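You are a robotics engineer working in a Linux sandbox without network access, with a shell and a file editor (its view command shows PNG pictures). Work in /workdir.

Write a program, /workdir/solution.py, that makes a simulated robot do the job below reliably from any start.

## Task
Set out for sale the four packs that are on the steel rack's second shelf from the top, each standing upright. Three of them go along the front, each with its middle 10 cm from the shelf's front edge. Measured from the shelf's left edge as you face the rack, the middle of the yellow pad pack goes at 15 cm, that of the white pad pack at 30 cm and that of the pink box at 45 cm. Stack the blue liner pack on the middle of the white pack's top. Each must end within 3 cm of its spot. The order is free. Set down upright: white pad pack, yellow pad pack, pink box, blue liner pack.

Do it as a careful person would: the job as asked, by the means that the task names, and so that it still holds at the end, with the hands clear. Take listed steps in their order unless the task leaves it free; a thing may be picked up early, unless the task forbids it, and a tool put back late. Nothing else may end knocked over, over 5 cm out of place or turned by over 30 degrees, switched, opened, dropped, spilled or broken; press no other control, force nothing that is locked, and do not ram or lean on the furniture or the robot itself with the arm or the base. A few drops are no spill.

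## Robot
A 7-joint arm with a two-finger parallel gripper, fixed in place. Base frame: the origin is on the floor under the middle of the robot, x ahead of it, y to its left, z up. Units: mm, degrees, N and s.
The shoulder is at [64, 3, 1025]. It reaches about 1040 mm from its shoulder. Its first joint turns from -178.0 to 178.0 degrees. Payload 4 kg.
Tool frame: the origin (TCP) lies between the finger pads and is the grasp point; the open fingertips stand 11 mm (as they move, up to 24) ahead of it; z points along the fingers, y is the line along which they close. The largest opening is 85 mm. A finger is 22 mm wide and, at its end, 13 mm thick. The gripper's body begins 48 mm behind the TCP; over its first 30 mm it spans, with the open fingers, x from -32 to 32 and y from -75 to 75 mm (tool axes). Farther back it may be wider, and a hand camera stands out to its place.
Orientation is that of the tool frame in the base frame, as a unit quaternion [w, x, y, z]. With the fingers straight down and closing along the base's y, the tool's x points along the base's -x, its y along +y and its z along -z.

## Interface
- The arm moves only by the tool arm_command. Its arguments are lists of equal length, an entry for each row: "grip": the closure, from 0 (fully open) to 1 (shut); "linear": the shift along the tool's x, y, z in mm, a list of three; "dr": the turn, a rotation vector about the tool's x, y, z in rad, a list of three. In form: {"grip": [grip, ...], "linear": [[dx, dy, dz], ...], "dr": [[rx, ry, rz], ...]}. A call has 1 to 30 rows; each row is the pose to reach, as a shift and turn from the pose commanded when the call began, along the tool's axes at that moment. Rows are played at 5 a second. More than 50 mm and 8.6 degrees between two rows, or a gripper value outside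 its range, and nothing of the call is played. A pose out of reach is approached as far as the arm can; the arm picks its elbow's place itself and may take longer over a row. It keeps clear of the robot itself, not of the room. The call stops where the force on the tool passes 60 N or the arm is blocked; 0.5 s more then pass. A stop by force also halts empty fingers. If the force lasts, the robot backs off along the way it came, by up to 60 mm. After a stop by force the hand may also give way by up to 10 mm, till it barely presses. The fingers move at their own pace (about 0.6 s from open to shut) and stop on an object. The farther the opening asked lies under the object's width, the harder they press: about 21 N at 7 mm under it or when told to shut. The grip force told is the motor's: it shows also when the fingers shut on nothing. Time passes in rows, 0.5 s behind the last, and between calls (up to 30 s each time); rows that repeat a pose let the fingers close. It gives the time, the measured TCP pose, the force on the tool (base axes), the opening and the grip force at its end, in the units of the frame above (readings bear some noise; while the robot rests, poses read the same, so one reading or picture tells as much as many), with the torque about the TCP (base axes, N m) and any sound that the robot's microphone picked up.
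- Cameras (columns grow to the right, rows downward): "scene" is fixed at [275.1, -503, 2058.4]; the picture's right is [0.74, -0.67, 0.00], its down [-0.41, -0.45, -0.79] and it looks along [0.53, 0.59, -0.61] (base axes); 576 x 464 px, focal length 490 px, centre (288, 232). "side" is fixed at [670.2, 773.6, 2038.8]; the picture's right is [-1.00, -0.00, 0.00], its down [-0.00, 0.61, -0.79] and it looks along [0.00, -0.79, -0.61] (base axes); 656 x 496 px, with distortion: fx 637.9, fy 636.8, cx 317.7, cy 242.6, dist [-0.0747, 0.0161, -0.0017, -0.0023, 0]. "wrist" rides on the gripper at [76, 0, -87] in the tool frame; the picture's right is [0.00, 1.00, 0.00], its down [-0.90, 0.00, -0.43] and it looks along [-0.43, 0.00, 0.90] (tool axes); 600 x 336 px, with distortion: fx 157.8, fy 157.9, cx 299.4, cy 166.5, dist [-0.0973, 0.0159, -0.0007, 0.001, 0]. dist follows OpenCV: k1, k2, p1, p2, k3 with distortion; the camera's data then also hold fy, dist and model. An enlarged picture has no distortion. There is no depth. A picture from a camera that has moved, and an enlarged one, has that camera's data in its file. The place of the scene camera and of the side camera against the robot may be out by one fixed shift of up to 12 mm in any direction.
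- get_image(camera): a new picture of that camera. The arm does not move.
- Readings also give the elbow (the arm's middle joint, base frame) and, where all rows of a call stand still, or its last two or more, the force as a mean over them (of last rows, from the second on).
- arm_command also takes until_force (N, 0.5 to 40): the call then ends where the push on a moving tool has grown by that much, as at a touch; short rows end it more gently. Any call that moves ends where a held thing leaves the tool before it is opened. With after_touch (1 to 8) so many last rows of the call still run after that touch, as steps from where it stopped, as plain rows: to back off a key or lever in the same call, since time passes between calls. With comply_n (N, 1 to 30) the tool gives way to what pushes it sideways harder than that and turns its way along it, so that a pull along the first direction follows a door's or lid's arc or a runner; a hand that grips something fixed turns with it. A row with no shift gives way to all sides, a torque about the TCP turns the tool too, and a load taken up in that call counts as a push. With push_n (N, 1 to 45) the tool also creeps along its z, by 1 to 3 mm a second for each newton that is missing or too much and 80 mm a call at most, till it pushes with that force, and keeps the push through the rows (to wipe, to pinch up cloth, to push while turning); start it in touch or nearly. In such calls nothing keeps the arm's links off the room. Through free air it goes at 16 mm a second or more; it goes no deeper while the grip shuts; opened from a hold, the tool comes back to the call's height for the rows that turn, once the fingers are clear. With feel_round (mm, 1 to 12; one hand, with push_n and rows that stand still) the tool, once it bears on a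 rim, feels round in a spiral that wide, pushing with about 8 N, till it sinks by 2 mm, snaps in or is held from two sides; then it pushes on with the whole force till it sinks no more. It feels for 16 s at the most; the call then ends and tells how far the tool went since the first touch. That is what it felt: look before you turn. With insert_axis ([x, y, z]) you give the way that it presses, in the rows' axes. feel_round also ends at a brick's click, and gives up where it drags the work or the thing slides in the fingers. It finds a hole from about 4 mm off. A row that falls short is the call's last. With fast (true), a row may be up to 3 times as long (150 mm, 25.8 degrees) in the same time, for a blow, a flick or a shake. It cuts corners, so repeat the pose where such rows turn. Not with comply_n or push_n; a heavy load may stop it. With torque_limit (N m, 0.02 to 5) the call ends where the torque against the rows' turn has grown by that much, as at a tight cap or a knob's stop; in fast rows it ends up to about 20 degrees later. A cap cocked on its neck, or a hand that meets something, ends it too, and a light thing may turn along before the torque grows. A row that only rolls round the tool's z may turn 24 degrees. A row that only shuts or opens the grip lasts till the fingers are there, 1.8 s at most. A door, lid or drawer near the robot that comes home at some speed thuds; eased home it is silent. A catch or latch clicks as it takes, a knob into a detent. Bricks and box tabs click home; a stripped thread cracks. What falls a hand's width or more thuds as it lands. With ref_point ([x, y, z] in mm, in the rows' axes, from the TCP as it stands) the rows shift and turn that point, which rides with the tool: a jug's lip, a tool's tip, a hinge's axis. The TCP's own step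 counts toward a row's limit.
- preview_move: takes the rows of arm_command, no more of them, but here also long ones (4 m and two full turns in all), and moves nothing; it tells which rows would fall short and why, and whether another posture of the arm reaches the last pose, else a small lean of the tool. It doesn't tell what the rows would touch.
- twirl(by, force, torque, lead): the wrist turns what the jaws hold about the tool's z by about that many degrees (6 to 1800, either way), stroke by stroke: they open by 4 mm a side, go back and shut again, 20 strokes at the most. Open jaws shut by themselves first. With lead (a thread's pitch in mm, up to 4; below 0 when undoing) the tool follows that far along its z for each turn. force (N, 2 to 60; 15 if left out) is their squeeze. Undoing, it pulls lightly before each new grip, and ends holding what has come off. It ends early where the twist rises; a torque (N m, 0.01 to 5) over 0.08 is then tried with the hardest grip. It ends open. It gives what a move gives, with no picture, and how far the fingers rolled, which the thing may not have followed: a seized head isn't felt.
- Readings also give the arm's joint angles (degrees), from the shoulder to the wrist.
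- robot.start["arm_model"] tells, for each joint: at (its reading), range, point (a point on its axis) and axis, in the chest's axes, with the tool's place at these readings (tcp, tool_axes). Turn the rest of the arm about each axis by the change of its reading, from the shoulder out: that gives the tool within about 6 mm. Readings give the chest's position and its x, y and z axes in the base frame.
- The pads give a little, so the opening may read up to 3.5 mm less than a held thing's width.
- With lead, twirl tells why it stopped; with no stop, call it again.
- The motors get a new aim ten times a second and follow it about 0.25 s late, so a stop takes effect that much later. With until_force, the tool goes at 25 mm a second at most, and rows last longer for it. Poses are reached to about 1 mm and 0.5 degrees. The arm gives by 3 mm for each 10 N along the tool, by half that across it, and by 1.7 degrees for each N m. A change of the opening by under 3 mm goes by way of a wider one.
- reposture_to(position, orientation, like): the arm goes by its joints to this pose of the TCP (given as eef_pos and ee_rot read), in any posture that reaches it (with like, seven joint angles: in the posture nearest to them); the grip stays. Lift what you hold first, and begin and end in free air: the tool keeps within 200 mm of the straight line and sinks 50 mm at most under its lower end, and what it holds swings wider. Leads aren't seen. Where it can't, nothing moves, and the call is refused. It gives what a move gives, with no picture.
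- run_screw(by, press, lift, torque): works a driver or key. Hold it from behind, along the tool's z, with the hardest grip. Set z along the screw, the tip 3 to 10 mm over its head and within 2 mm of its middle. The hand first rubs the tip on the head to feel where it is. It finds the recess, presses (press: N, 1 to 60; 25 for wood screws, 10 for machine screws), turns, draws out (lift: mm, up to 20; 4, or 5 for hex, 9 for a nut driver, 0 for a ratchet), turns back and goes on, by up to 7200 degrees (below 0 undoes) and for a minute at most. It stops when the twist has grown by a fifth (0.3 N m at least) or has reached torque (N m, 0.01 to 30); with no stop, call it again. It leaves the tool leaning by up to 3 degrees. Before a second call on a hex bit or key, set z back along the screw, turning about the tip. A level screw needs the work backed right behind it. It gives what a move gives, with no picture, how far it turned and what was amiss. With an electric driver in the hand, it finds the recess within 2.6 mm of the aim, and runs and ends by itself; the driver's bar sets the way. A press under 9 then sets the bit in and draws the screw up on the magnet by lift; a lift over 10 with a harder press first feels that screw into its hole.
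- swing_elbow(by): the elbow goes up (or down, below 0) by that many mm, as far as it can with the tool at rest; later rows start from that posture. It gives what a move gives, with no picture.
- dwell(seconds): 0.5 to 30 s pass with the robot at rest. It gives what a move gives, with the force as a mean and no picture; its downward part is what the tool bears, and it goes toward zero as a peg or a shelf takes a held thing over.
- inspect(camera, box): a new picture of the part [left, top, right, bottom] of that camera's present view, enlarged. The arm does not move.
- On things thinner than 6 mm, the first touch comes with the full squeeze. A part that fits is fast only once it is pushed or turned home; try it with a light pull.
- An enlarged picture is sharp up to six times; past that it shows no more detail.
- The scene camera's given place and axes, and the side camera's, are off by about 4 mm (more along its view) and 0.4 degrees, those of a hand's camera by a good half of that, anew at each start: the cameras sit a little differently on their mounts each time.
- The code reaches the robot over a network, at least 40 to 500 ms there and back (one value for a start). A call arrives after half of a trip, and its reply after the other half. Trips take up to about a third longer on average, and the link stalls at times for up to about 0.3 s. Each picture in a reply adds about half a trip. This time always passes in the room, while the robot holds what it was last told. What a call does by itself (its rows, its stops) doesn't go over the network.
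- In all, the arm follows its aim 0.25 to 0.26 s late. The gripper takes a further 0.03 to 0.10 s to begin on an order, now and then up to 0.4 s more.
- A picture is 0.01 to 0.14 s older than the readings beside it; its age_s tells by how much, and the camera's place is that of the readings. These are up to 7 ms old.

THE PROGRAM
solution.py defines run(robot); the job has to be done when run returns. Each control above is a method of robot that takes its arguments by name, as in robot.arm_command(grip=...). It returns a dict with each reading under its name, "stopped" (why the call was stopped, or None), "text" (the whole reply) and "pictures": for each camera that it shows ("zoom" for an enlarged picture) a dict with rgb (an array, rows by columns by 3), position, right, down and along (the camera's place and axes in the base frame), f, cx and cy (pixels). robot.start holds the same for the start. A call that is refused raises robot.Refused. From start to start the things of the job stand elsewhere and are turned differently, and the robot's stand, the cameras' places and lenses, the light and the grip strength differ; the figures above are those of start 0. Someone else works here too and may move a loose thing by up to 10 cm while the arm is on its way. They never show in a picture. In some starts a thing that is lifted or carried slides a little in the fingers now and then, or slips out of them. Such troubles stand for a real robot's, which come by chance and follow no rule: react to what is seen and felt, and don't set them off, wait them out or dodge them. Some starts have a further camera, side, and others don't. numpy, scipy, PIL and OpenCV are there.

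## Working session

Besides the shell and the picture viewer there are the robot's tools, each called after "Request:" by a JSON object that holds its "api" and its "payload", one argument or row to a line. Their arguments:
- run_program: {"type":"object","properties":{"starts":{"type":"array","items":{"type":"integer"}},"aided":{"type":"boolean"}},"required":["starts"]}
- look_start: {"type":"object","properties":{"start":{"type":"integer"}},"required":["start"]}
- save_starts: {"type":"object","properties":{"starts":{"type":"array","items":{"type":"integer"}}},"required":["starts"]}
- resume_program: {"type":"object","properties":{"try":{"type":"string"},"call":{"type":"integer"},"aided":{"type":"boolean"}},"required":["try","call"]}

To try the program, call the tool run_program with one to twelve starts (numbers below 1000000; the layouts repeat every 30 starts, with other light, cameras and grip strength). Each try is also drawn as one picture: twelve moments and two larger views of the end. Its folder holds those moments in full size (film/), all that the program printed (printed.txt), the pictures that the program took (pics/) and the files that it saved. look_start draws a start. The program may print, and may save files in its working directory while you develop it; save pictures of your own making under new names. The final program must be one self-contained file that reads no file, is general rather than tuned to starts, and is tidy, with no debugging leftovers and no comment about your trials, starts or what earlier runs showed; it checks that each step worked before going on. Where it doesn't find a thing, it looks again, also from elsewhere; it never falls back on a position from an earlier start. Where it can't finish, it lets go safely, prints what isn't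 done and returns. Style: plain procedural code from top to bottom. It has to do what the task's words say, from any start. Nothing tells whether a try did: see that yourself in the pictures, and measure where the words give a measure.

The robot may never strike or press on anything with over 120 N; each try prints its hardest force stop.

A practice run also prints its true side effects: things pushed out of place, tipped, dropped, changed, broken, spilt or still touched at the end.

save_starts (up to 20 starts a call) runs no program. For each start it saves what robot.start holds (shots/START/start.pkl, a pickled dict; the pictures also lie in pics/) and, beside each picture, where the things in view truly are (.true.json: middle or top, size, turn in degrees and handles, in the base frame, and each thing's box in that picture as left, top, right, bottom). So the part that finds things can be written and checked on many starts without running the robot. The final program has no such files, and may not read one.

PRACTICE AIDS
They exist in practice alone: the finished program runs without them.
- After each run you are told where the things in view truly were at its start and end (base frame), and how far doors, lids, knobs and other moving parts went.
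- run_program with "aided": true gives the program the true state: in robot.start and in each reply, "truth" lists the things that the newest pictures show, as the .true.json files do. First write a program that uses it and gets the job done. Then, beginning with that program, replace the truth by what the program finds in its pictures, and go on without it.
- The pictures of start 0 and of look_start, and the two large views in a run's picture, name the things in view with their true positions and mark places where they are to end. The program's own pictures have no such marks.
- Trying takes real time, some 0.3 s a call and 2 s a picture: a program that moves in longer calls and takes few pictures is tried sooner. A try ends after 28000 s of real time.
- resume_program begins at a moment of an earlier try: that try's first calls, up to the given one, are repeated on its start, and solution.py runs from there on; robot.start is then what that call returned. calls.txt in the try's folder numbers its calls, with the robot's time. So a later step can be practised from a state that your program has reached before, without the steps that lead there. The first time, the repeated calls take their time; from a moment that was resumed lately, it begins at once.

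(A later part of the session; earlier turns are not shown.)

```bash
cd /workdir; python - <<'E'
import cv2,numpy as np
ims=[cv2.resize(cv2.imread(f'runs/016_start20/pics/{n}_zoom.png'),(900,504)) for n in ('068','079','083')]
ims.append(cv2.resize(cv2.imread('runs/016_start20/film/'+sorted(__import__('os').listdir('runs/016_start20/film'))[9]),(626,504)))
ims[3]=np.pad(ims[3],((0,0),(0,274),(0,0)))
cv2.imwrite('pics/mont.png',np.vstack([np.hstack(ims[:2]),np.hstack(ims[2:])]))
E
cat runs/016_start20/pics/068_zoom.json
```

```text
{"position": [579.7, -363.7, 1546.8], "right": [-0.7624, -0.647, -0.002], "down": [-0.4208, 0.4982, -0.7581], "along": [0.4916, -0.5772, -0.6521], "f": 199.5, "cx": 300.8, "cy": 223.9, "age_s": 0.04}
```

View /workdir/pics/mont.png

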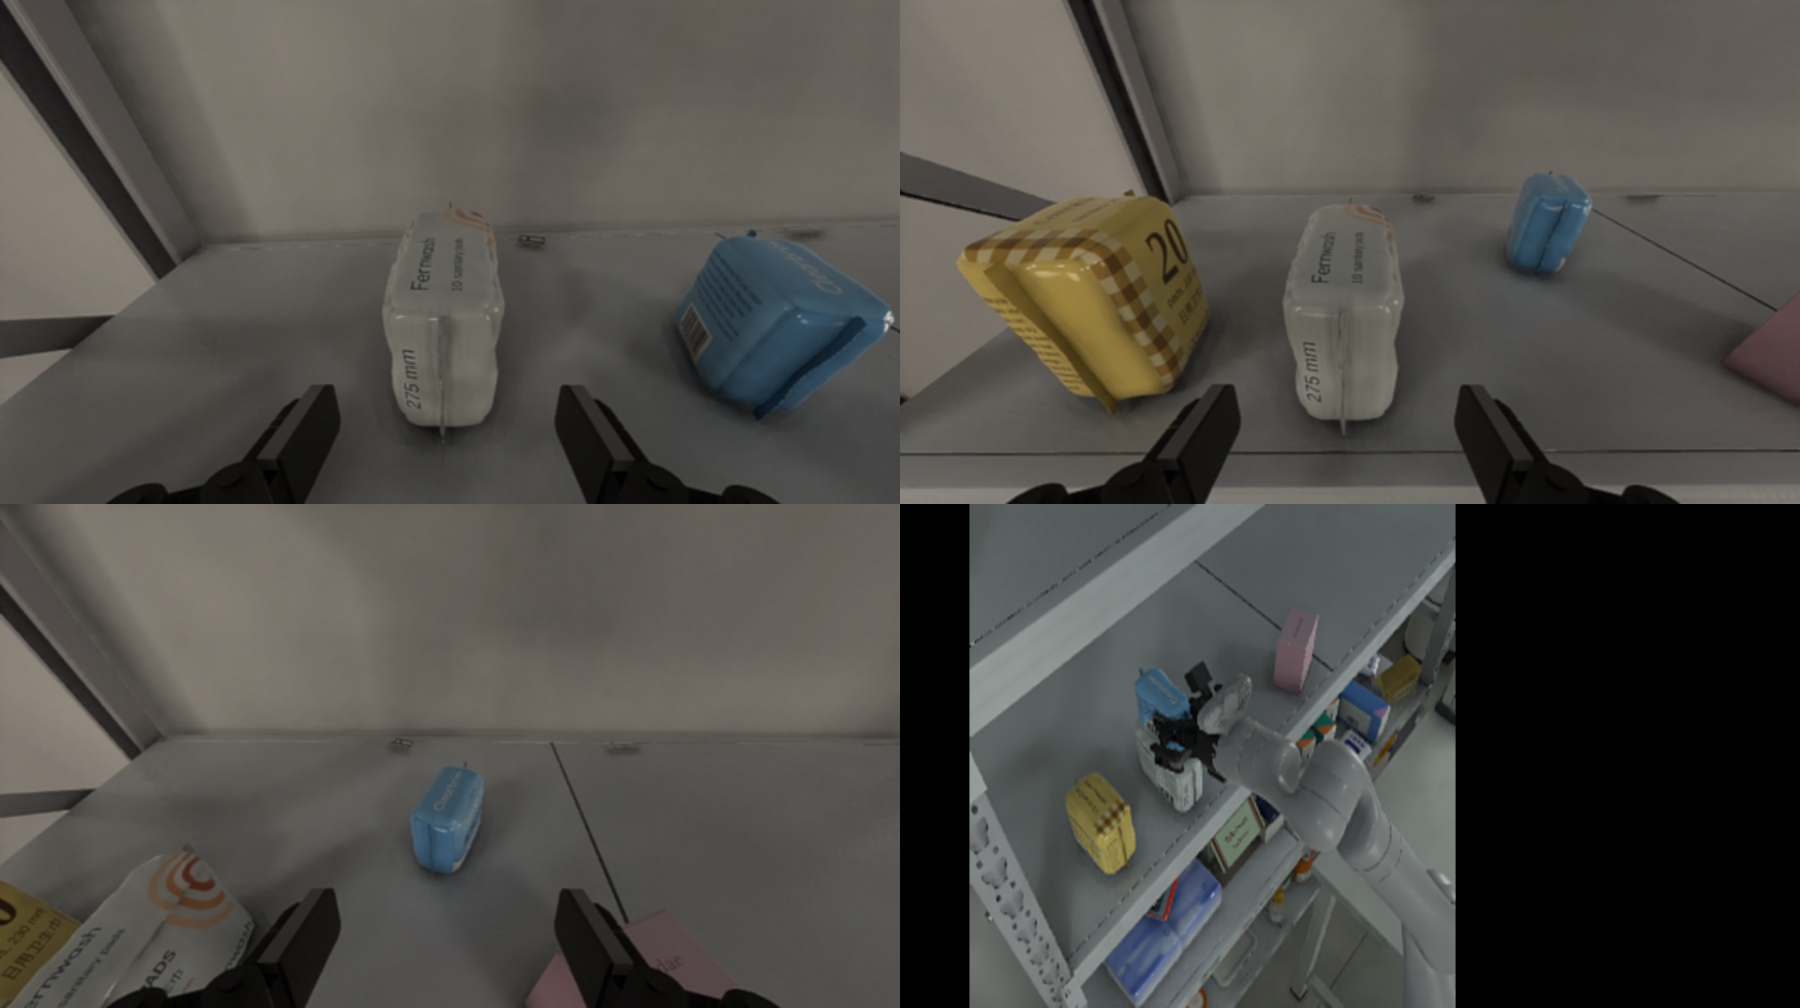

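```bash
cd /workdir; python - <<'E'
import cv2,numpy as np
ims=[cv2.resize(cv2.imread(f'runs/016_start20/pics/{n}_zoom.png'),(900,504)) for n in ('085','098','100','102')]
cv2.imwrite('pics/mont.png',np.vstack([np.hstack(ims[:2]),np.hstack(ims[2:])]))
E
sed -n '66,78p' runs/016_start20/calls.txt; ls runs/016_start20
```

```text
66 139.6 s inspect
67 141.5 s arm_command
68 145.3 s arm_command
69 146.7 s arm_command
70 153.2 s arm_command
71 154.0 s arm_command
72 156.2 s arm_command
73 159.6 s arm_command
74 161.3 s arm_command
75 163.7 s arm_command
76 163.8 s inspect
77 166.8 s arm_command
78 166.9 s inspect
calls.txt
film
film.png
pics
printed.txt
solution.py
```

View /workdir/pics/mont.png

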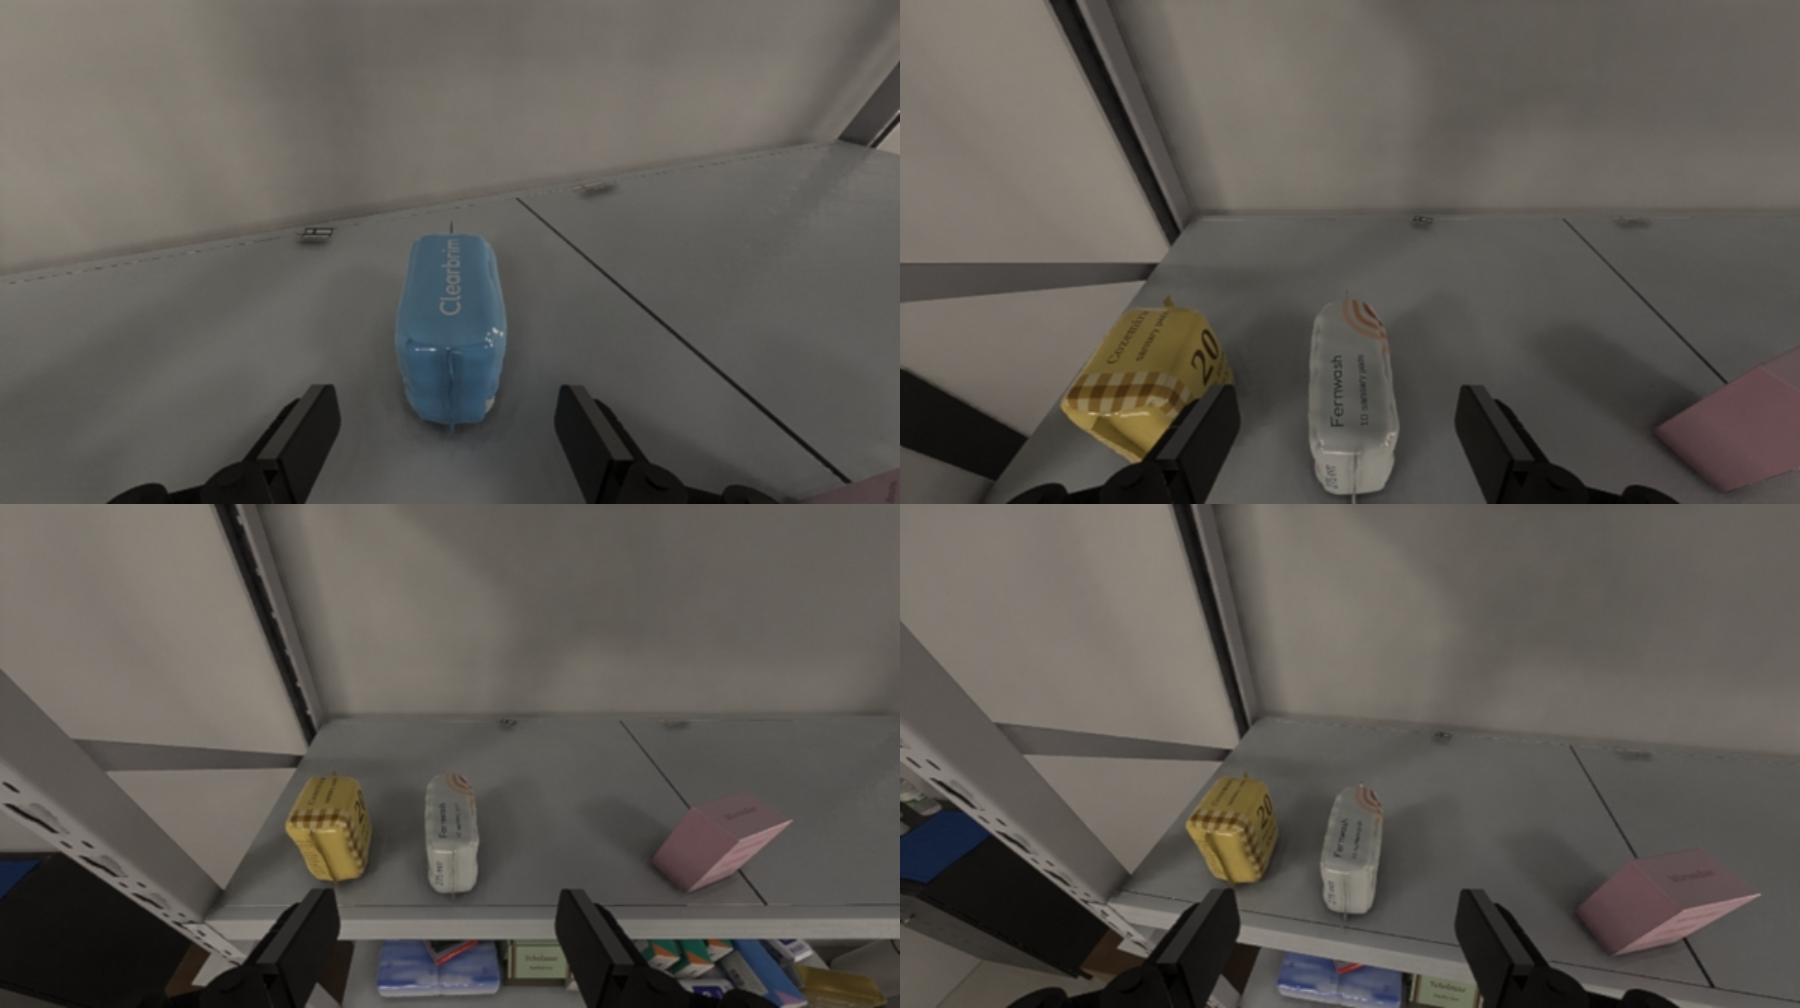

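```bash
cd /workdir; cp solution.py /tmp/sol_016.py; cat > solution.py <<'E'
import numpy as np, json
def show(tag,g):
    print(tag,g['clock'],g['eef_pos'],g['ee_rot'],'w',g['grip_width'],g['grasp_force'],'F',g['contact_force'],'T',g['torque'],g['stopped'],g.get('sound'))
def look(robot,tag):
    g=robot.get_image(camera='wrist'); 
    for t in g.get('truth',[]):
        if 'blue' in t['name'] or 'white' in t['name']: print('   ',tag,{k:v for k,v in t.items() if k not in('box',)})
    robot.inspect(camera='scene',box=[150,130,330,275])
def run(robot):
    show('start',robot.start); look(robot,'held')
    g=robot.arm_command(grip=[0]*2,linear=[[0,0,0]]*2,dr=[[0,0,0]]*2); show('open',g); look(robot,'open')
    g=robot.dwell(seconds=1); show('dwell',g); look(robot,'dwell')
E
```

```text
(no output)
```

Request:
{"api": "resume_program", "payload": {
  "try": "016_start20",
  "call": 73,
  "aided": true
}}

```text
start 20: the program ran to its end; ended at 162 s after 8 calls; force stops 0; side effects: blue liners is still touched; picture: runs/017_start20/film.png
truly, at the start (base frame, mm): white pad pack middle [739.0, -278.0, 1424.0], turned -45.0 degrees; third shelf's left panel top [639.0, -505.0, 1377.0], turned -135.0 degrees; yellow pad pack middle [471.0, -457.0, 1431.0], turned -45.0 degrees; pink tampon box middle [315.0, -575.0, 1427.0], turned -114.0 degrees; blue liner pack middle [530.0, -629.0, 1418.0], turned -65.0 degrees
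truly, at the end (base frame, mm): white pad pack middle [567.0, -359.0, 1424.0]; third shelf's left panel top [639.0, -505.0, 1377.0], turned -135.0 degrees; yellow pad pack middle [674.0, -251.0, 1430.0]; pink tampon box middle [315.0, -575.0, 1427.0], turned -114.0 degrees; blue liner pack middle [552.0, -365.0, 1511.0]
truly, parts that move: upper tea carton flap turns from 0 (shut) to 140 (open) degrees: 41.9 at the start, 41.9 to 41.9 on the way, 41.9 at the end
start 158.7 [551.8, -344.0, 1517.9] [0.213, 0.763, -0.321, 0.519] w 37.7 8.0 F [0.5, -0.5, 2.0] T [-0.04, -0.02, -0.03] stopped in row 14: the force on the tool changed by as much as was asked; the commanded pose now lies on the row's line, as far along as the tool got None
    held {'name': 'white pad pack', 'centre': [567.0, -359.0, 1424.0], 'corners': [[603.0, -422.0, 1464.0], [631.0, -394.0, 1465.0], [535.0, -293.0, 1450.0], [502.0, -325.0, 1399.0]], 'top_z': 1471.0}
    held {'name': 'blue liner pack', 'centre': [568.0, -360.0, 1509.0], 'corners': [[596.0, -410.0, 1488.0], [619.0, -385.0, 1489.0], [540.0, -310.0, 1489.0], [517.0, -334.0, 1489.0]], 'top_z': 1549.0}
open 160.5 [552.4, -345.1, 1516.7] [0.213, 0.763, -0.321, 0.519] w 85.0 0.1 F [0.2, -0.4, -1.0] T [0.0, -0.04, 0.03] None None
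    open {'name': 'white pad pack', 'centre': [567.0, -359.0, 1424.0], 'corners': [[603.0, -422.0, 1464.0], [631.0, -394.0, 1465.0], [535.0, -293.0, 1450.0], [502.0, -325.0, 1399.0]], 'top_z': 1471.0}
    open {'name': 'blue liner pack', 'centre': [552.0, -364.0, 1512.0], 'corners': [[586.0, -411.0, 1530.0], [607.0, -385.0, 1531.0], [519.0, -316.0, 1494.0], [498.0, -342.0, 1493.0]], 'top_z': 1552.0}
dwell 162.2 [552.3, -345.0, 1516.8] [0.214, 0.763, -0.322, 0.519] w 85.0 0.2 F [-0.5, 0.5, -0.6] T [-0.02, 0.0, -0.03] None None
    dwell {'name': 'white pad pack', 'centre': [567.0, -359.0, 1424.0], 'corners': [[603.0, -422.0, 1464.0], [631.0, -394.0, 1465.0], [535.0, -293.0, 1450.0], [502.0, -325.0, 1399.0]], 'top_z': 1471.0}
    dwell {'name': 'blue liner pack', 'centre': [552.0, -365.0, 1511.0], 'corners': [[583.0, -414.0, 1529.0], [605.0, -389.0, 1532.0], [520.0, -315.0, 1494.0], [499.0, -343.0, 1521.0]], 'top_z': 1552.0}
```

```bash
cd /workdir; ls runs/017_start20/pics | tail -20; python - <<'E'
import cv2,numpy as np,glob
fs=sorted(glob.glob('runs/017_start20/pics/*.png'))[-6:]
print(fs)
w=[cv2.resize(cv2.imread(f)[40:320,150:450],(600,560)) for f in fs if 'wrist' in f]
z=[cv2.resize(cv2.imread(f),(600,484)) for f in fs if 'zoom' in f]
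cv2.imwrite('pics/mont.png',np.vstack([np.hstack(w),np.hstack(z)]))
E
```

```text
096_wrist.json
096_wrist.png
097_zoom.json
097_zoom.png
099_wrist.json
099_wrist.png
101_zoom.json
101_zoom.png
103_wrist.json
103_wrist.png
104_zoom.json
104_zoom.png
['runs/017_start20/pics/096_wrist.png', 'runs/017_start20/pics/097_zoom.png', 'runs/017_start20/pics/099_wrist.png', 'runs/017_start20/pics/101_zoom.png', 'runs/017_start20/pics/103_wrist.png', 'runs/017_start20/pics/104_zoom.png']
```

View /workdir/pics/mont.png

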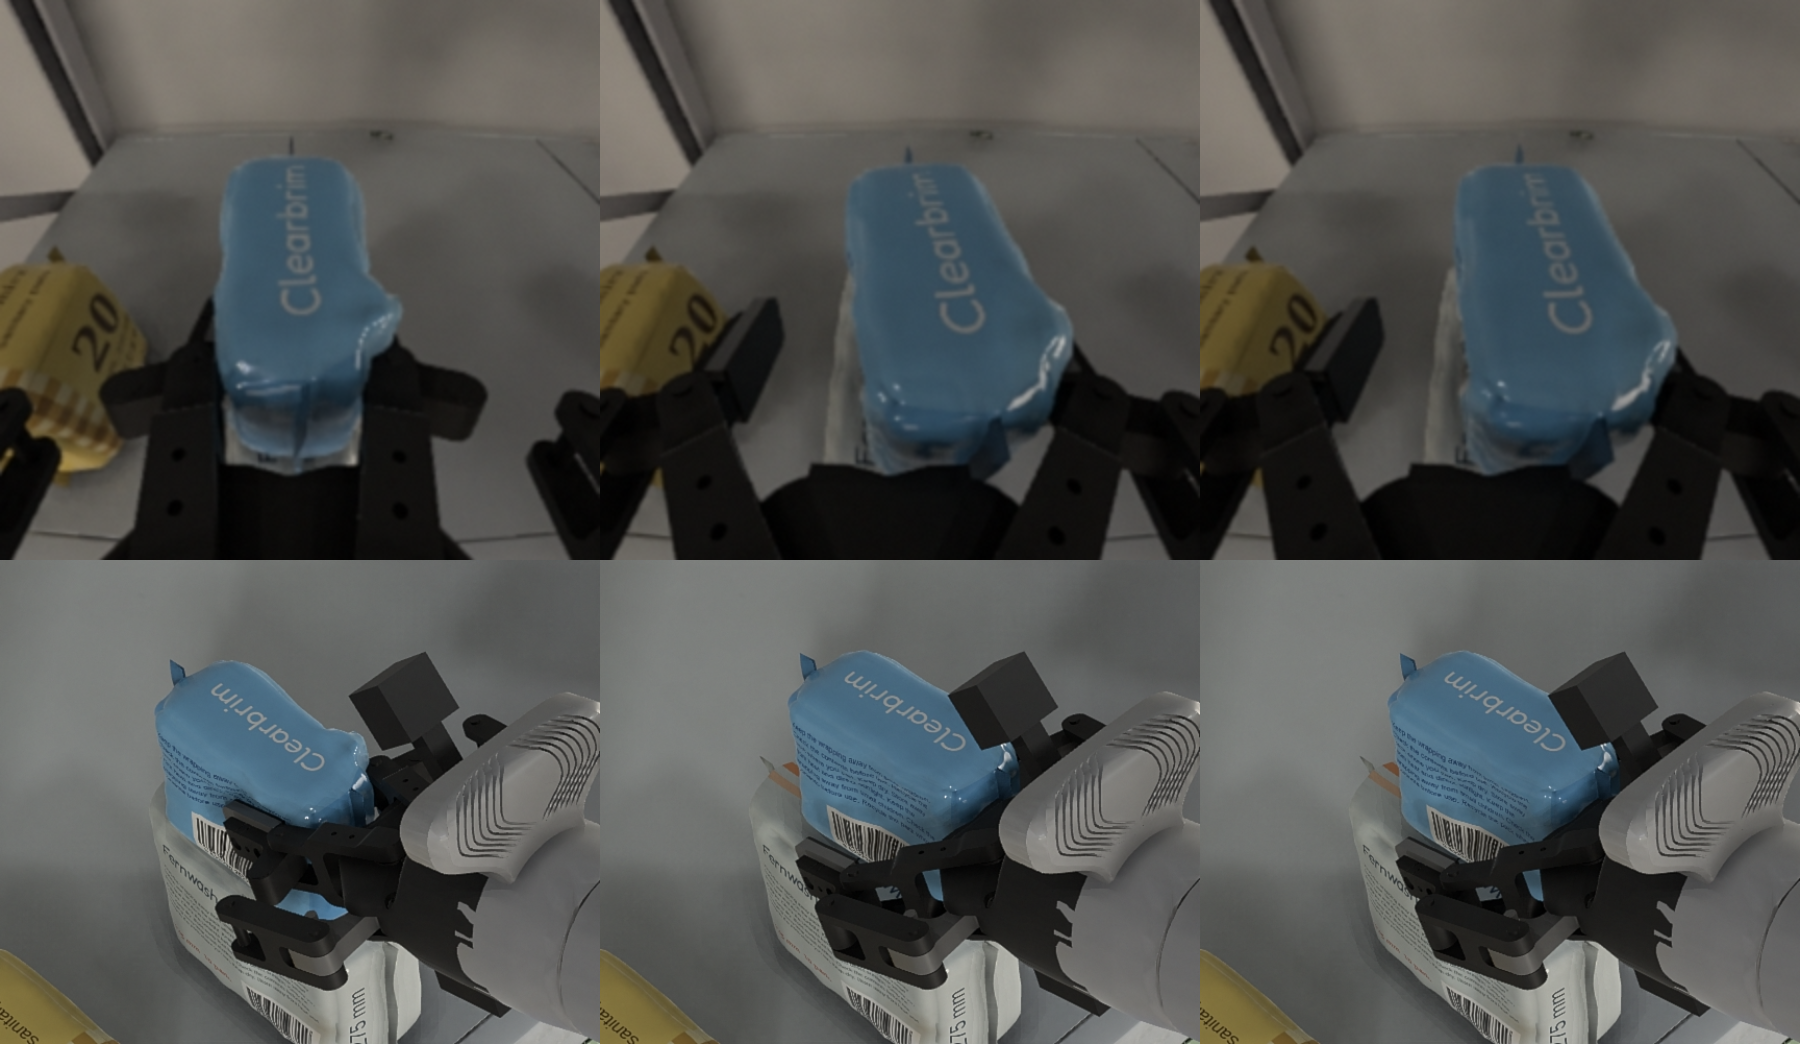

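```bash
cd /workdir; cat > solution.py <<'E'
import numpy as np, json, cv2
IM=[]
def show(tag,g):
    print(tag,g['clock'],g['eef_pos'],'w',g['grip_width'],g['grasp_force'],'F',g['contact_force'],'T',g['torque'],g['stopped'],g.get('sound'))
def look(robot,tag):
    g=robot.inspect(camera='wrist',box=[190,80,410,320])
    for t in g.get('truth',[]):
        if 'blue' in t['name']: print('   ',tag,t['centre'])
    im=cv2.resize(np.ascontiguousarray(g['pictures']['zoom']['rgb'][...,::-1]),(360,400)); cv2.putText(im,tag,(5,20),0,0.7,(0,255,255),2); IM.append(im)
def grip(robot,w,dz=0):
    g=robot.arm_command(grip=[1-w/85]*2,linear=[[0,0,0]]*2,dr=[[0,0,0]]*2); show(f'grip {w}',g); look(robot,f'{w}')
def run(robot):
    show('start',robot.start); look(robot,'start')
    for w in (35,85,55,51,47,43,39,35,85): grip(robot,w)
    while len(IM)%5: IM.append(0*IM[0])
    cv2.imwrite('/workdir/pics/mont.png',np.vstack([np.hstack(IM[k:k+5]) for k in range(0,len(IM),5)]))
E
```

```text
(no output)
```

Request:
{"api": "resume_program", "payload": {
  "try": "016_start20",
  "call": 68,
  "aided": true
}}

```text
start 20: the program ran to its end; ended at 157 s after 19 calls; force stops 0; side effects: none; picture: runs/018_start20/film.png
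truly, at the start (base frame, mm): white pad pack middle [739.0, -278.0, 1424.0], turned -45.0 degrees; third shelf's left panel top [639.0, -505.0, 1377.0], turned -135.0 degrees; yellow pad pack middle [471.0, -457.0, 1431.0], turned -45.0 degrees; pink tampon box middle [315.0, -575.0, 1427.0], turned -114.0 degrees; blue liner pack middle [530.0, -629.0, 1418.0], turned -65.0 degrees
truly, at the end (base frame, mm): white pad pack middle [567.0, -359.0, 1424.0]; third shelf's left panel top [639.0, -505.0, 1377.0], turned -135.0 degrees; yellow pad pack middle [674.0, -251.0, 1430.0]; pink tampon box middle [315.0, -575.0, 1427.0], turned -114.0 degrees; blue liner pack middle [530.0, -630.0, 1417.0]; small green-edged price ticket middle [749.0, -726.0, 1380.0]; wide grey-edged price ticket middle [480.0, -997.0, 1380.0]
truly, parts that move: upper tea carton flap turns from 0 (shut) to 140 (open) degrees: 41.9 at the start, 41.9 to 41.9 on the way, 41.9 at the end
start 144.6 [522.1, -610.5, 1425.7] w 85.1 0.0 F [0.4, -0.2, 0.1] T [-0.01, -0.02, -0.02] None None
    start [530.0, -629.0, 1417.0]
grip 35 146.0 [521.4, -609.8, 1425.9] w 37.7 7.7 F [0.7, 0.6, 0.3] T [-0.01, -0.01, -0.04] None None
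    35 [530.0, -630.0, 1417.0]
grip 85 147.7 [521.5, -610.7, 1425.1] w 85.5 0.0 F [-0.7, -1.0, 0.1] T [0.03, 0.01, -0.03] None None
    85 [530.0, -630.0, 1417.0]
grip 55 149.0 [521.5, -610.7, 1425.1] w 55.4 0.1 F [-0.1, 0.4, -0.4] T [0.01, 0.0, 0.0] None None
    55 [530.0, -630.0, 1417.0]
grip 51 150.1 [521.5, -610.6, 1425.2] w 51.3 0.0 F [0.0, 0.3, -0.2] T [0.05, 0.0, -0.01] None None
    51 [530.0, -630.0, 1417.0]
grip 47 151.3 [521.4, -610.6, 1425.2] w 46.9 2.6 F [-0.1, 0.9, 0.3] T [-0.01, -0.01, 0.01] None None
    47 [530.0, -630.0, 1417.0]
grip 43 152.6 [521.4, -610.4, 1425.4] w 44.2 3.7 F [-0.1, 0.6, 0.3] T [-0.01, 0.02, 0.01] None None
    43 [530.0, -630.0, 1417.0]
grip 39 153.9 [521.3, -610.2, 1425.5] w 40.4 5.4 F [0.4, -0.2, -0.3] T [0.01, 0.0, 0.01] None None
    39 [530.0, -630.0, 1417.0]
grip 35 155.2 [521.3, -610.2, 1425.5] w 36.9 7.2 F [-0.2, 0.3, 0.2] T [0.0, 0.0, -0.03] None None
    35 [530.0, -630.0, 1417.0]
grip 85 156.8 [521.4, -610.3, 1425.4] w 85.3 0.1 F [0.0, -0.3, 0.1] T [0.01, 0.0, -0.03] None None
    85 [530.0, -630.0, 1417.0]
```

View /workdir/pics/mont.png

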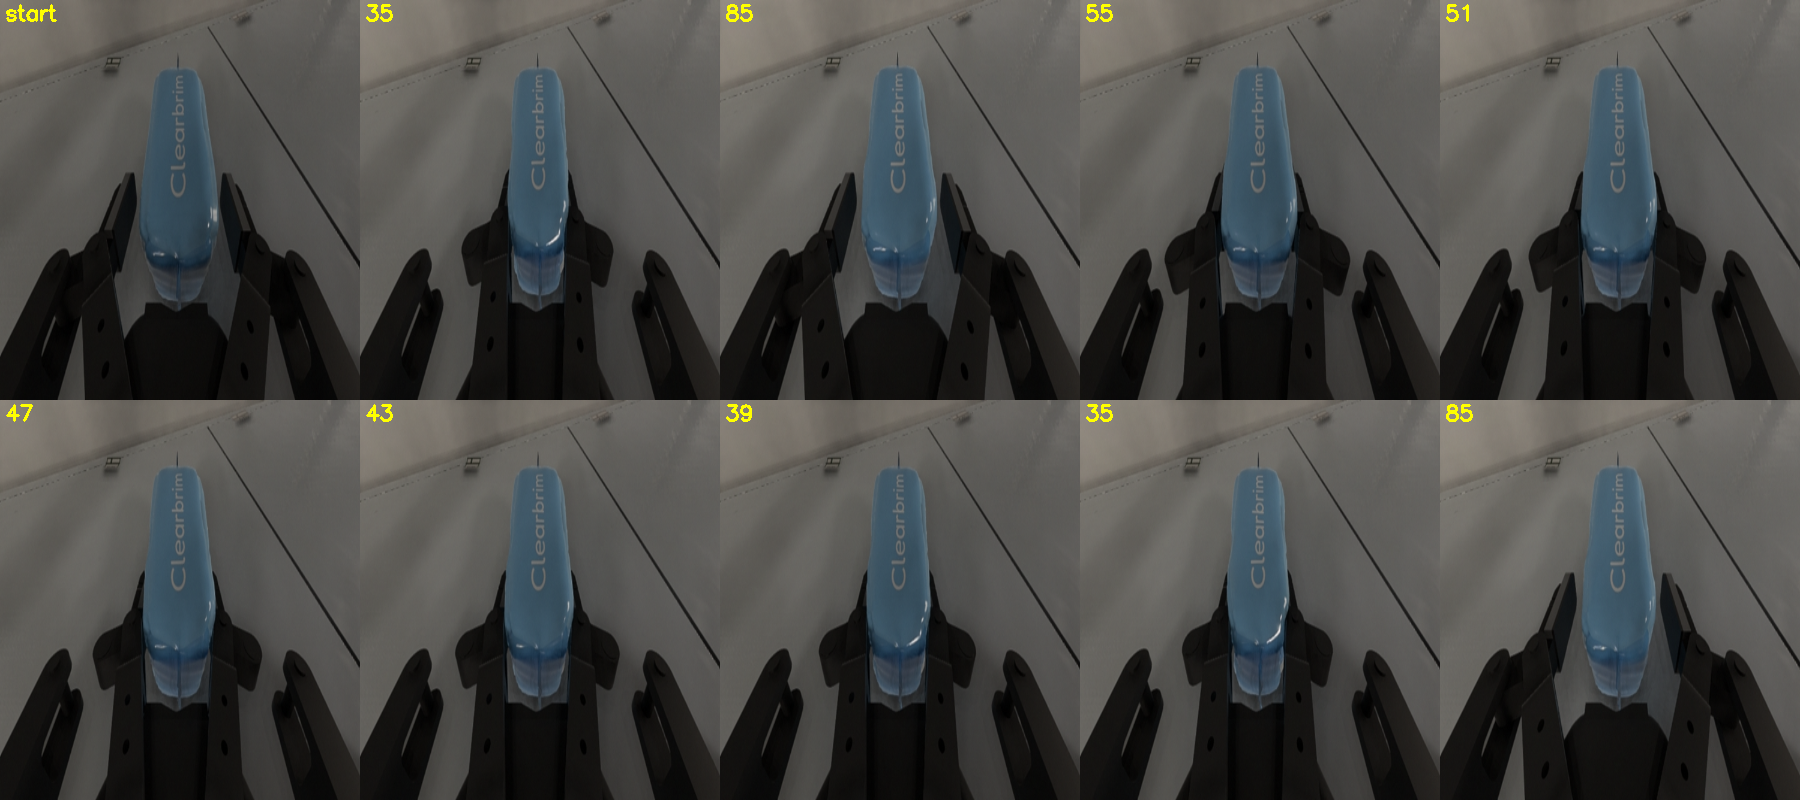

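```bash
cd /workdir; cat > solution.py <<'E'
import numpy as np, json, cv2
from scipy.spatial.transform import Rotation
IM=[]
def show(tag,g):
    print(tag,g['clock'],g['eef_pos'],'w',g['grip_width'],g['grasp_force'],'F',g['contact_force'],'T',g['torque'],g['stopped'],g.get('sound'))
def look(robot,tag):
    g=robot.inspect(camera='wrist',box=[190,80,410,320])
    for t in g.get('truth',[]):
        if 'blue' in t['name']: print('   ',tag,t['centre'],t['top_z'])
    im=cv2.resize(np.ascontiguousarray(g['pictures']['zoom']['rgb'][...,::-1]),(360,400)); cv2.putText(im,tag,(5,20),0,0.7,(0,255,255),2); IM.append(im)
def step(robot,w,dz=0):
    R=Rotation.from_quat(np.roll(robot.start['ee_rot'],-1)).as_matrix()
    g=robot.arm_command(grip=[1-w/85]*2,linear=[(np.array([0,0,dz])@R).tolist()]*2,dr=[[0,0,0]]*2); show(f'grip {w} dz {dz}',g); look(robot,f'{w} {dz}')
def run(robot):
    show('start',robot.start); look(robot,'start')
    for dz in (-6,-6,-3,-3,-2,-2,-2): step(robot,35,dz)
    step(robot,55); step(robot,85)
    while len(IM)%5: IM.append(0*IM[0])
    cv2.imwrite('/workdir/pics/mont.png',np.vstack([np.hstack(IM[k:k+5]) for k in range(0,len(IM),5)]))
E
```

```text
(no output)
```

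Request:
{"api": "resume_program", "payload": {
  "try": "016_start20",
  "call": 71,
  "aided": true
}}

```text
start 20: the program ran to its end; ended at 164 s after 19 calls; force stops 0; side effects: blue liners is still touched; picture: runs/019_start20/film.png
truly, at the start (base frame, mm): white pad pack middle [739.0, -278.0, 1424.0], turned -45.0 degrees; third shelf's left panel top [639.0, -505.0, 1377.0], turned -135.0 degrees; yellow pad pack middle [471.0, -457.0, 1431.0], turned -45.0 degrees; pink tampon box middle [315.0, -575.0, 1427.0], turned -114.0 degrees; blue liner pack middle [530.0, -629.0, 1418.0], turned -65.0 degrees
truly, at the end (base frame, mm): white pad pack middle [567.0, -359.0, 1423.0]; third shelf's left panel top [639.0, -505.0, 1377.0], turned -135.0 degrees; yellow pad pack middle [674.0, -251.0, 1430.0]; pink tampon box middle [315.0, -575.0, 1427.0], turned -114.0 degrees; blue liner pack middle [550.0, -380.0, 1527.0]
start 153.2 [550.8, -344.1, 1538.3] w 37.5 8.5 F [0.4, -0.2, -0.5] T [0.03, 0.01, 0.01] None None
    start [566.0, -360.0, 1529.0] 1569.0
grip 35 dz -6 154.3 [550.8, -344.2, 1532.6] w 37.5 7.6 F [0.8, 0.1, -0.5] T [0.01, 0.0, 0.03] None None
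    35 -6 [567.0, -360.0, 1523.0] 1563.0
grip 35 dz -6 155.4 [550.6, -344.1, 1526.4] w 37.5 8.6 F [0.2, -0.5, -0.3] T [-0.02, -0.01, 0.0] None None
    35 -6 [566.0, -360.0, 1517.0] 1557.0
grip 35 dz -3 156.4 [551.1, -343.8, 1522.6] w 37.5 8.2 F [0.7, -0.1, -1.4] T [-0.01, 0.02, 0.01] None None
    35 -3 [567.0, -359.0, 1513.0] 1553.0
grip 35 dz -3 157.5 [551.3, -344.0, 1519.8] w 37.5 7.9 F [0.0, -0.2, 0.2] T [0.01, 0.0, 0.01] None None
    35 -3 [567.0, -360.0, 1511.0] 1550.0
grip 35 dz -2 158.7 [550.8, -344.0, 1518.2] w 37.5 8.1 F [0.2, 0.3, 0.7] T [-0.03, 0.02, -0.02] None None
    35 -2 [567.0, -359.0, 1510.0] 1550.0
grip 35 dz -2 159.8 [550.9, -344.1, 1515.7] w 37.5 7.8 F [0.1, 0.2, 1.2] T [-0.01, -0.01, 0.01] None None
    35 -2 [567.0, -359.0, 1507.0] 1547.0
grip 35 dz -2 160.8 [551.6, -344.4, 1514.4] w 37.3 8.2 F [-0.5, 0.6, 3.1] T [-0.03, -0.02, -0.02] None None
    35 -2 [567.0, -360.0, 1507.0] 1547.0
grip 55 dz 0 162.1 [551.7, -344.6, 1513.7] w 55.2 0.5 F [0.2, 0.3, -0.2] T [-0.01, 0.04, 0.0] None None
    55 0 [566.0, -364.0, 1511.0] 1553.0
grip 85 dz 0 163.6 [551.7, -344.7, 1513.5] w 85.2 0.1 F [0.2, -0.5, -1.2] T [-0.02, 0.01, -0.01] None None
    85 0 [550.0, -380.0, 1528.0] 1574.0
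```

View /workdir/pics/mont.png

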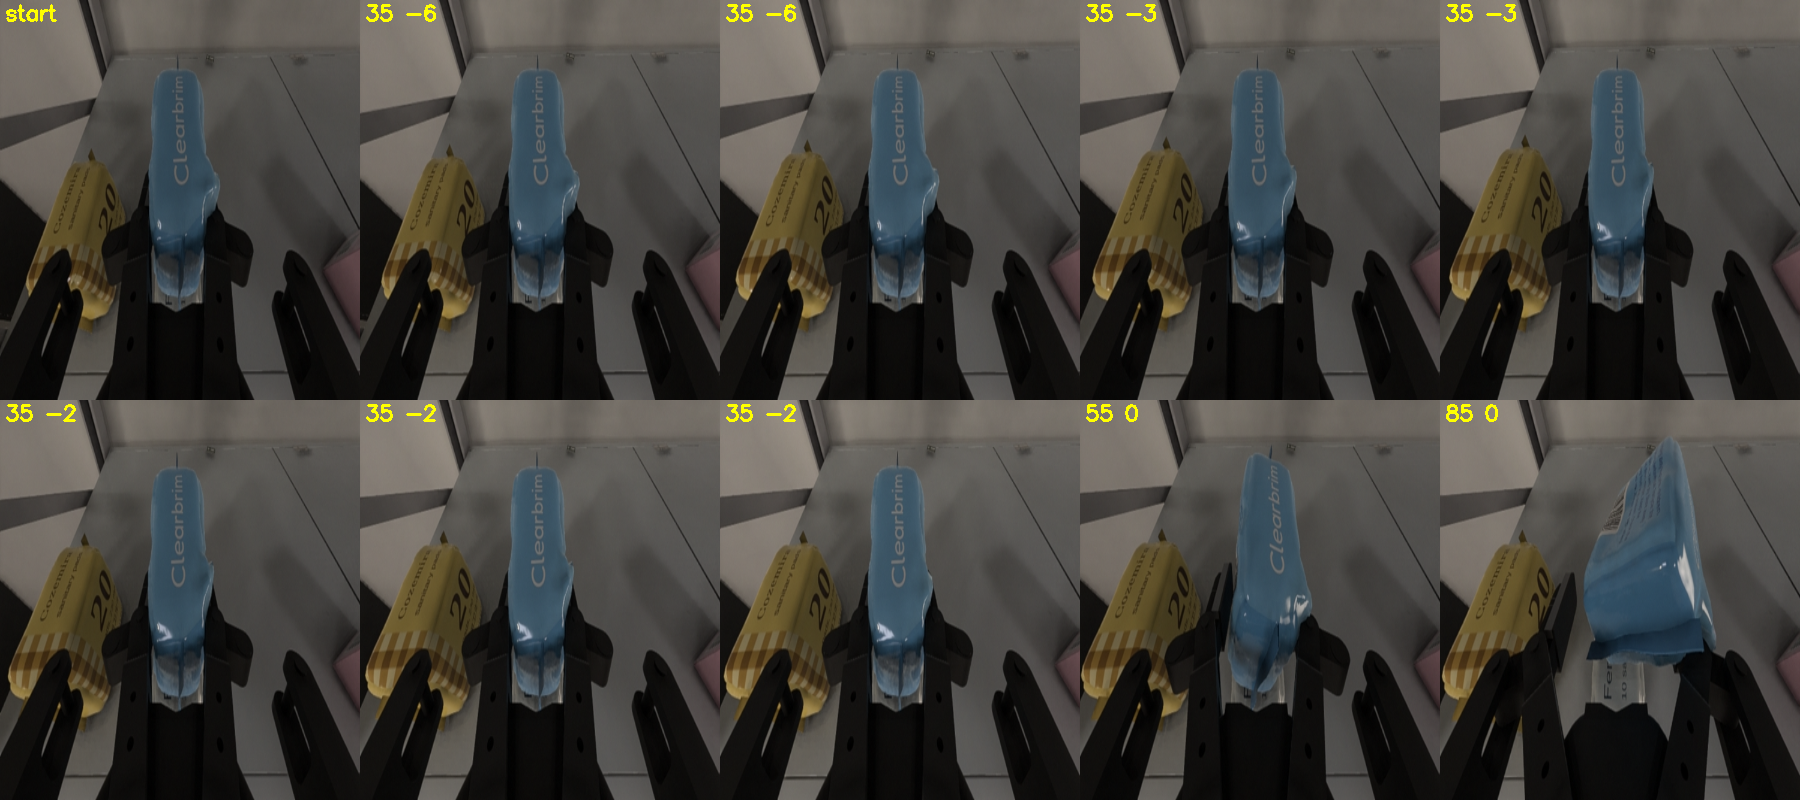

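```bash
cd /workdir; cat > dev/x_stress.py <<'E'
import numpy as np, json, cv2
from scipy.spatial.transform import Rotation
IM=[]
def look(robot,tag,name):
    g=robot.inspect(camera='wrist',box=[190,80,410,320]); c=None
    for t in g.get('truth',[]):
        if name in t['name']: c=np.array(t['centre'])
    if tag:
        im=cv2.resize(np.ascontiguousarray(g['pictures']['zoom']['rgb'][...,::-1]),(180,200)); cv2.putText(im,tag,(5,15),0,0.5,(0,255,255),1); IM.append(im)
    return c
def rows(robot,R,w,pts,step=15,**o):
    out=[];last=np.zeros(3)
    for p in pts:
        p=np.array(p,float); n=max(1,int(np.ceil(np.linalg.norm(p-last)/step))); out+=list(np.linspace(last,p,n+1)[1:]); last=p
    out.append(last)
    return robot.arm_command(grip=[1-w/85]*len(out),linear=(np.array(out)@R).tolist(),dr=[[0,0,0]]*len(out),**o)
def cycle(robot,R,w,name,d=(10,100)):
    c0=look(robot,'',name); g0=rows(robot,R,w,[(0,0,0)])
    g=rows(robot,R,w,[(0,0,16),(*d,16),(*d,110),(0,0,110)])
    c1=look(robot,f'{w}',name); p1=np.array(g['eef_pos'])
    rows(robot,R,w,[(*d,0),(*d,-94),(0,0,-94)])
    rows(robot,R,w,[(0,0,-18)],step=3); rows(robot,R,85,[(0,0,0)]); rows(robot,R,85,[(0,0,2)]); c2=look(robot,'',name)
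    print(w,'w',g['grip_width'],'f',g0['grasp_force'],g['grasp_force'],'sag',((c1-p1)-(c0-g0['eef_pos'])).round(),'shift',c2-c0,g['stopped'] or '',flush=True)
    return np.linalg.norm(c2-c0)<8
def save():
    while len(IM)%10: IM.append(0*IM[0])
    cv2.imwrite('/workdir/pics/mont.png',np.vstack([np.hstack(IM[k:k+10]) for k in range(0,len(IM),10)]))
E
cat > solution.py <<'E'
exec(open('/workdir/dev/x_stress.py').read())
def run(robot):
    R=Rotation.from_quat(np.roll(robot.start['ee_rot'],-1)).as_matrix()
    for w in (47,45,43,43,41,41,39,39,37,37,35,35,35,33,33,31,31,28,25,22):
        if not cycle(robot,R,w,'blue'): break
    save()
E
```

```text
(no output)
```

Request:
{"api": "resume_program", "payload": {
  "try": "016_start20",
  "call": 68,
  "aided": true
}}

```text
start 20: the program ran to its end; ended at 161 s after 9 calls; force stops 0; side effects: day pads tipped; day pads is still touched; picture: runs/020_start20/film.png
truly, at the start (base frame, mm): white pad pack middle [739.0, -278.0, 1424.0], turned -45.0 degrees; third shelf's left panel top [639.0, -505.0, 1377.0], turned -135.0 degrees; yellow pad pack middle [471.0, -457.0, 1431.0], turned -45.0 degrees; pink tampon box middle [315.0, -575.0, 1427.0], turned -114.0 degrees; blue liner pack middle [530.0, -629.0, 1418.0], turned -65.0 degrees
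truly, at the end (base frame, mm): white pad pack middle [611.0, -369.0, 1409.0]; third shelf's left panel top [639.0, -505.0, 1377.0], turned -135.0 degrees; yellow pad pack middle [674.0, -251.0, 1430.0]; pink tampon box middle [315.0, -575.0, 1427.0], turned -114.0 degrees; blue liner pack middle [540.0, -523.0, 1417.0]; small green-edged price ticket middle [749.0, -726.0, 1380.0]
47 w 48.2 f 4.6 3.8 sag [-0. -1. -0.] shift [ 10. 106.   0.]
```

View /workdir/pics/mont.png

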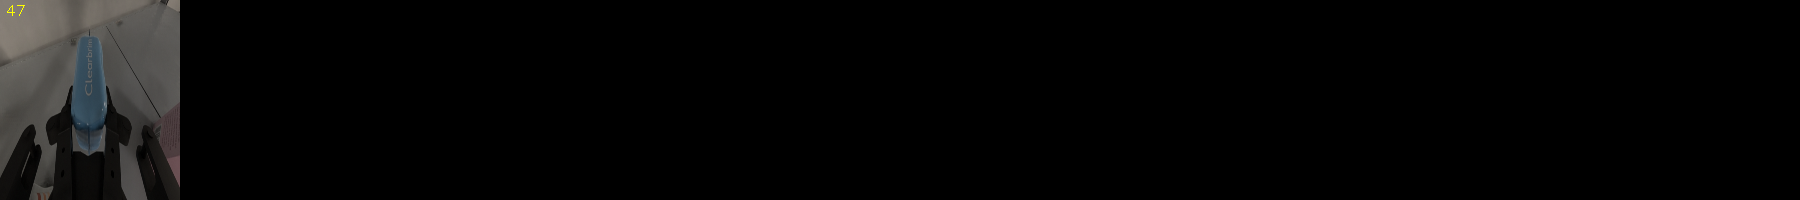

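```bash
cd /workdir; sed -i 's/d=(10,100)/d=(45,-25)/' dev/x_stress.py
```

```text
(no output)
```

Request:
{"api": "resume_program", "payload": {
  "try": "016_start20",
  "call": 68,
  "aided": true
}}

```text
start 20: the program ran to its end; ended at 153 s after 9 calls; force stops 0; side effects: none; picture: runs/021_start20/film.png
truly, at the start (base frame, mm): white pad pack middle [739.0, -278.0, 1424.0], turned -45.0 degrees; third shelf's left panel top [639.0, -505.0, 1377.0], turned -135.0 degrees; yellow pad pack middle [471.0, -457.0, 1431.0], turned -45.0 degrees; pink tampon box middle [315.0, -575.0, 1427.0], turned -114.0 degrees; blue liner pack middle [530.0, -629.0, 1418.0], turned -65.0 degrees
truly, at the end (base frame, mm): white pad pack middle [567.0, -359.0, 1424.0]; third shelf's left panel top [639.0, -505.0, 1377.0], turned -135.0 degrees; yellow pad pack middle [674.0, -251.0, 1430.0]; pink tampon box middle [315.0, -575.0, 1427.0], turned -114.0 degrees; blue liner pack middle [552.0, -641.0, 1417.0]; small green-edged price ticket middle [749.0, -726.0, 1380.0]; wide grey-edged price ticket middle [480.0, -997.0, 1380.0]
47 w 48.2 f 4.6 3.8 sag [ 0. -0. -1.] shift [ 22. -12.   0.]
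```

View /workdir/pics/mont.png

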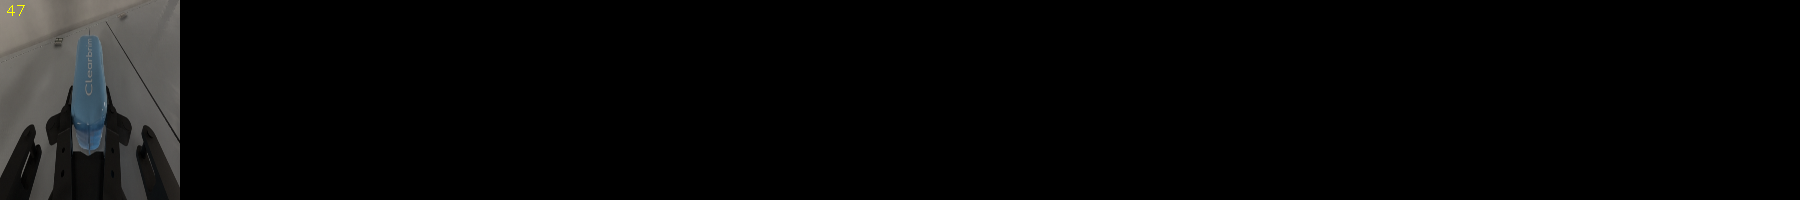

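```bash
cd /workdir; python - <<'E'
t=open('dev/x_stress.py').read()
t=t.replace("    return robot.arm_command(grip=[1-w/85]*len(out),linear=(np.array(out)@R).tolist(),dr=[[0,0,0]]*len(out),**o)","    g=robot.arm_command(grip=[1-w/85]*len(out),linear=(np.array(out)@R).tolist(),dr=[[0,0,0]]*len(out),**o)\n    if g['stopped']: print('   STOP',w,pts,g['stopped'],g['eef_pos'],g['grip_width'],g['grasp_force'],g['joint angles'])\n    return g")
open('dev/x_stress.py','w').write(t)
E
cat runs/021_start20/calls.txt | tail -10
```

```text
68 144.6 s arm_command
69 144.6 s inspect
70 146.0 s arm_command
71 147.7 s arm_command
72 147.7 s inspect
73 148.7 s arm_command
74 150.7 s arm_command
75 152.0 s arm_command
76 153.0 s arm_command
77 153.1 s inspect
```

Request:
{"api": "resume_program", "payload": {
  "try": "016_start20",
  "call": 68,
  "aided": true
}}

```text
start 20: the program ran to its end; ended at 153 s after 9 calls; force stops 0; side effects: none; picture: runs/022_start20/film.png
truly, at the start (base frame, mm): white pad pack middle [739.0, -278.0, 1424.0], turned -45.0 degrees; third shelf's left panel top [639.0, -505.0, 1377.0], turned -135.0 degrees; yellow pad pack middle [471.0, -457.0, 1431.0], turned -45.0 degrees; pink tampon box middle [315.0, -575.0, 1427.0], turned -114.0 degrees; blue liner pack middle [530.0, -629.0, 1418.0], turned -65.0 degrees
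truly, at the end (base frame, mm): white pad pack middle [567.0, -359.0, 1424.0]; third shelf's left panel top [639.0, -505.0, 1377.0], turned -135.0 degrees; yellow pad pack middle [674.0, -251.0, 1430.0]; pink tampon box middle [315.0, -575.0, 1427.0], turned -114.0 degrees; blue liner pack middle [553.0, -642.0, 1417.0]; small green-edged price ticket middle [749.0, -726.0, 1380.0]; wide grey-edged price ticket middle [480.0, -997.0, 1380.0]
47 w 48.2 f 4.6 3.8 sag [-0. -0. -0.] shift [ 23. -13.   0.]
```

```bash
cd /workdir; sed -i 's/d=(45,-25)/d=(-8,45)/; s/(\*d,110),(0,0,110)/(*d,70),(0,20,40),(*d,70),(0,0,30)/; s/\[(\*d,0),(\*d,-94),(0,0,-94)\]/[(*d,0),(*d,40),(*d,-14),(0,0,-14)]/' dev/x_stress.py; grep -n "rows(robot" dev/x_stress.py
```

```text
11:def rows(robot,R,w,pts,step=15,**o):
20:    c0=look(robot,'',name); g0=rows(robot,R,w,[(0,0,0)])
21:    g=rows(robot,R,w,[(0,0,16),(*d,16),(*d,70),(0,20,40),(*d,70),(0,0,30)])
23:    rows(robot,R,w,[(*d,0),(*d,40),(*d,-14),(0,0,-14)])
24:    rows(robot,R,w,[(0,0,-18)],step=3); rows(robot,R,85,[(0,0,0)]); rows(robot,R,85,[(0,0,2)]); c2=look(robot,'',name)
```

Request:
{"api": "resume_program", "payload": {
  "try": "016_start20",
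  "call": 68,
  "aided": true
}}

```text
start 20: the program ran to its end; ended at 155 s after 9 calls; force stops 0; side effects: blue liners was dropped, not set down; picture: runs/023_start20/film.png
truly, at the start (base frame, mm): white pad pack middle [739.0, -278.0, 1424.0], turned -45.0 degrees; third shelf's left panel top [639.0, -505.0, 1377.0], turned -135.0 degrees; yellow pad pack middle [471.0, -457.0, 1431.0], turned -45.0 degrees; pink tampon box middle [315.0, -575.0, 1427.0], turned -114.0 degrees; blue liner pack middle [530.0, -629.0, 1418.0], turned -65.0 degrees
truly, at the end (base frame, mm): white pad pack middle [567.0, -359.0, 1424.0]; third shelf's left panel top [639.0, -505.0, 1377.0], turned -135.0 degrees; yellow pad pack middle [674.0, -251.0, 1430.0]; pink tampon box middle [315.0, -575.0, 1427.0], turned -114.0 degrees; blue liner pack middle [510.0, -529.0, 1417.0]; small green-edged price ticket middle [749.0, -726.0, 1380.0]
47 w 48.2 f 4.6 3.8 sag [ 1. -0. -1.] shift [-20. 100.   0.]
```

View /workdir/pics/mont.png

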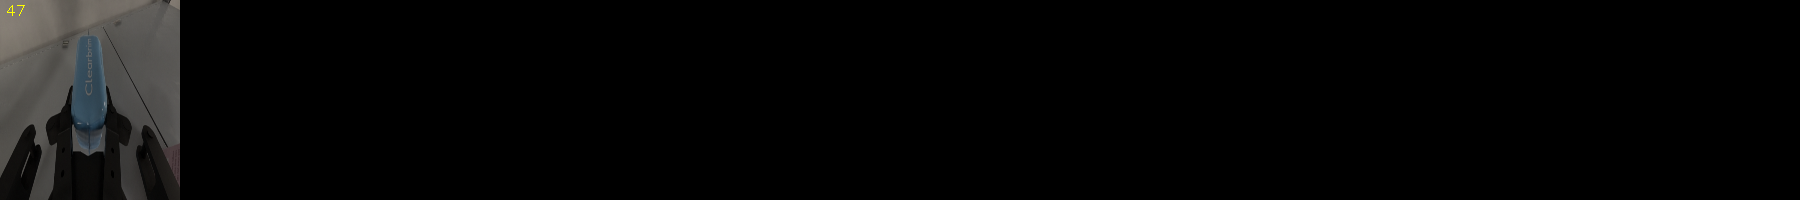

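```bash
cd /workdir; sed -i "s/    if g\['stopped'\]: print(.*/    if len(out)>4: print(len(out),g['text'][:900])/" dev/x_stress.py
```

```text
(no output)
```

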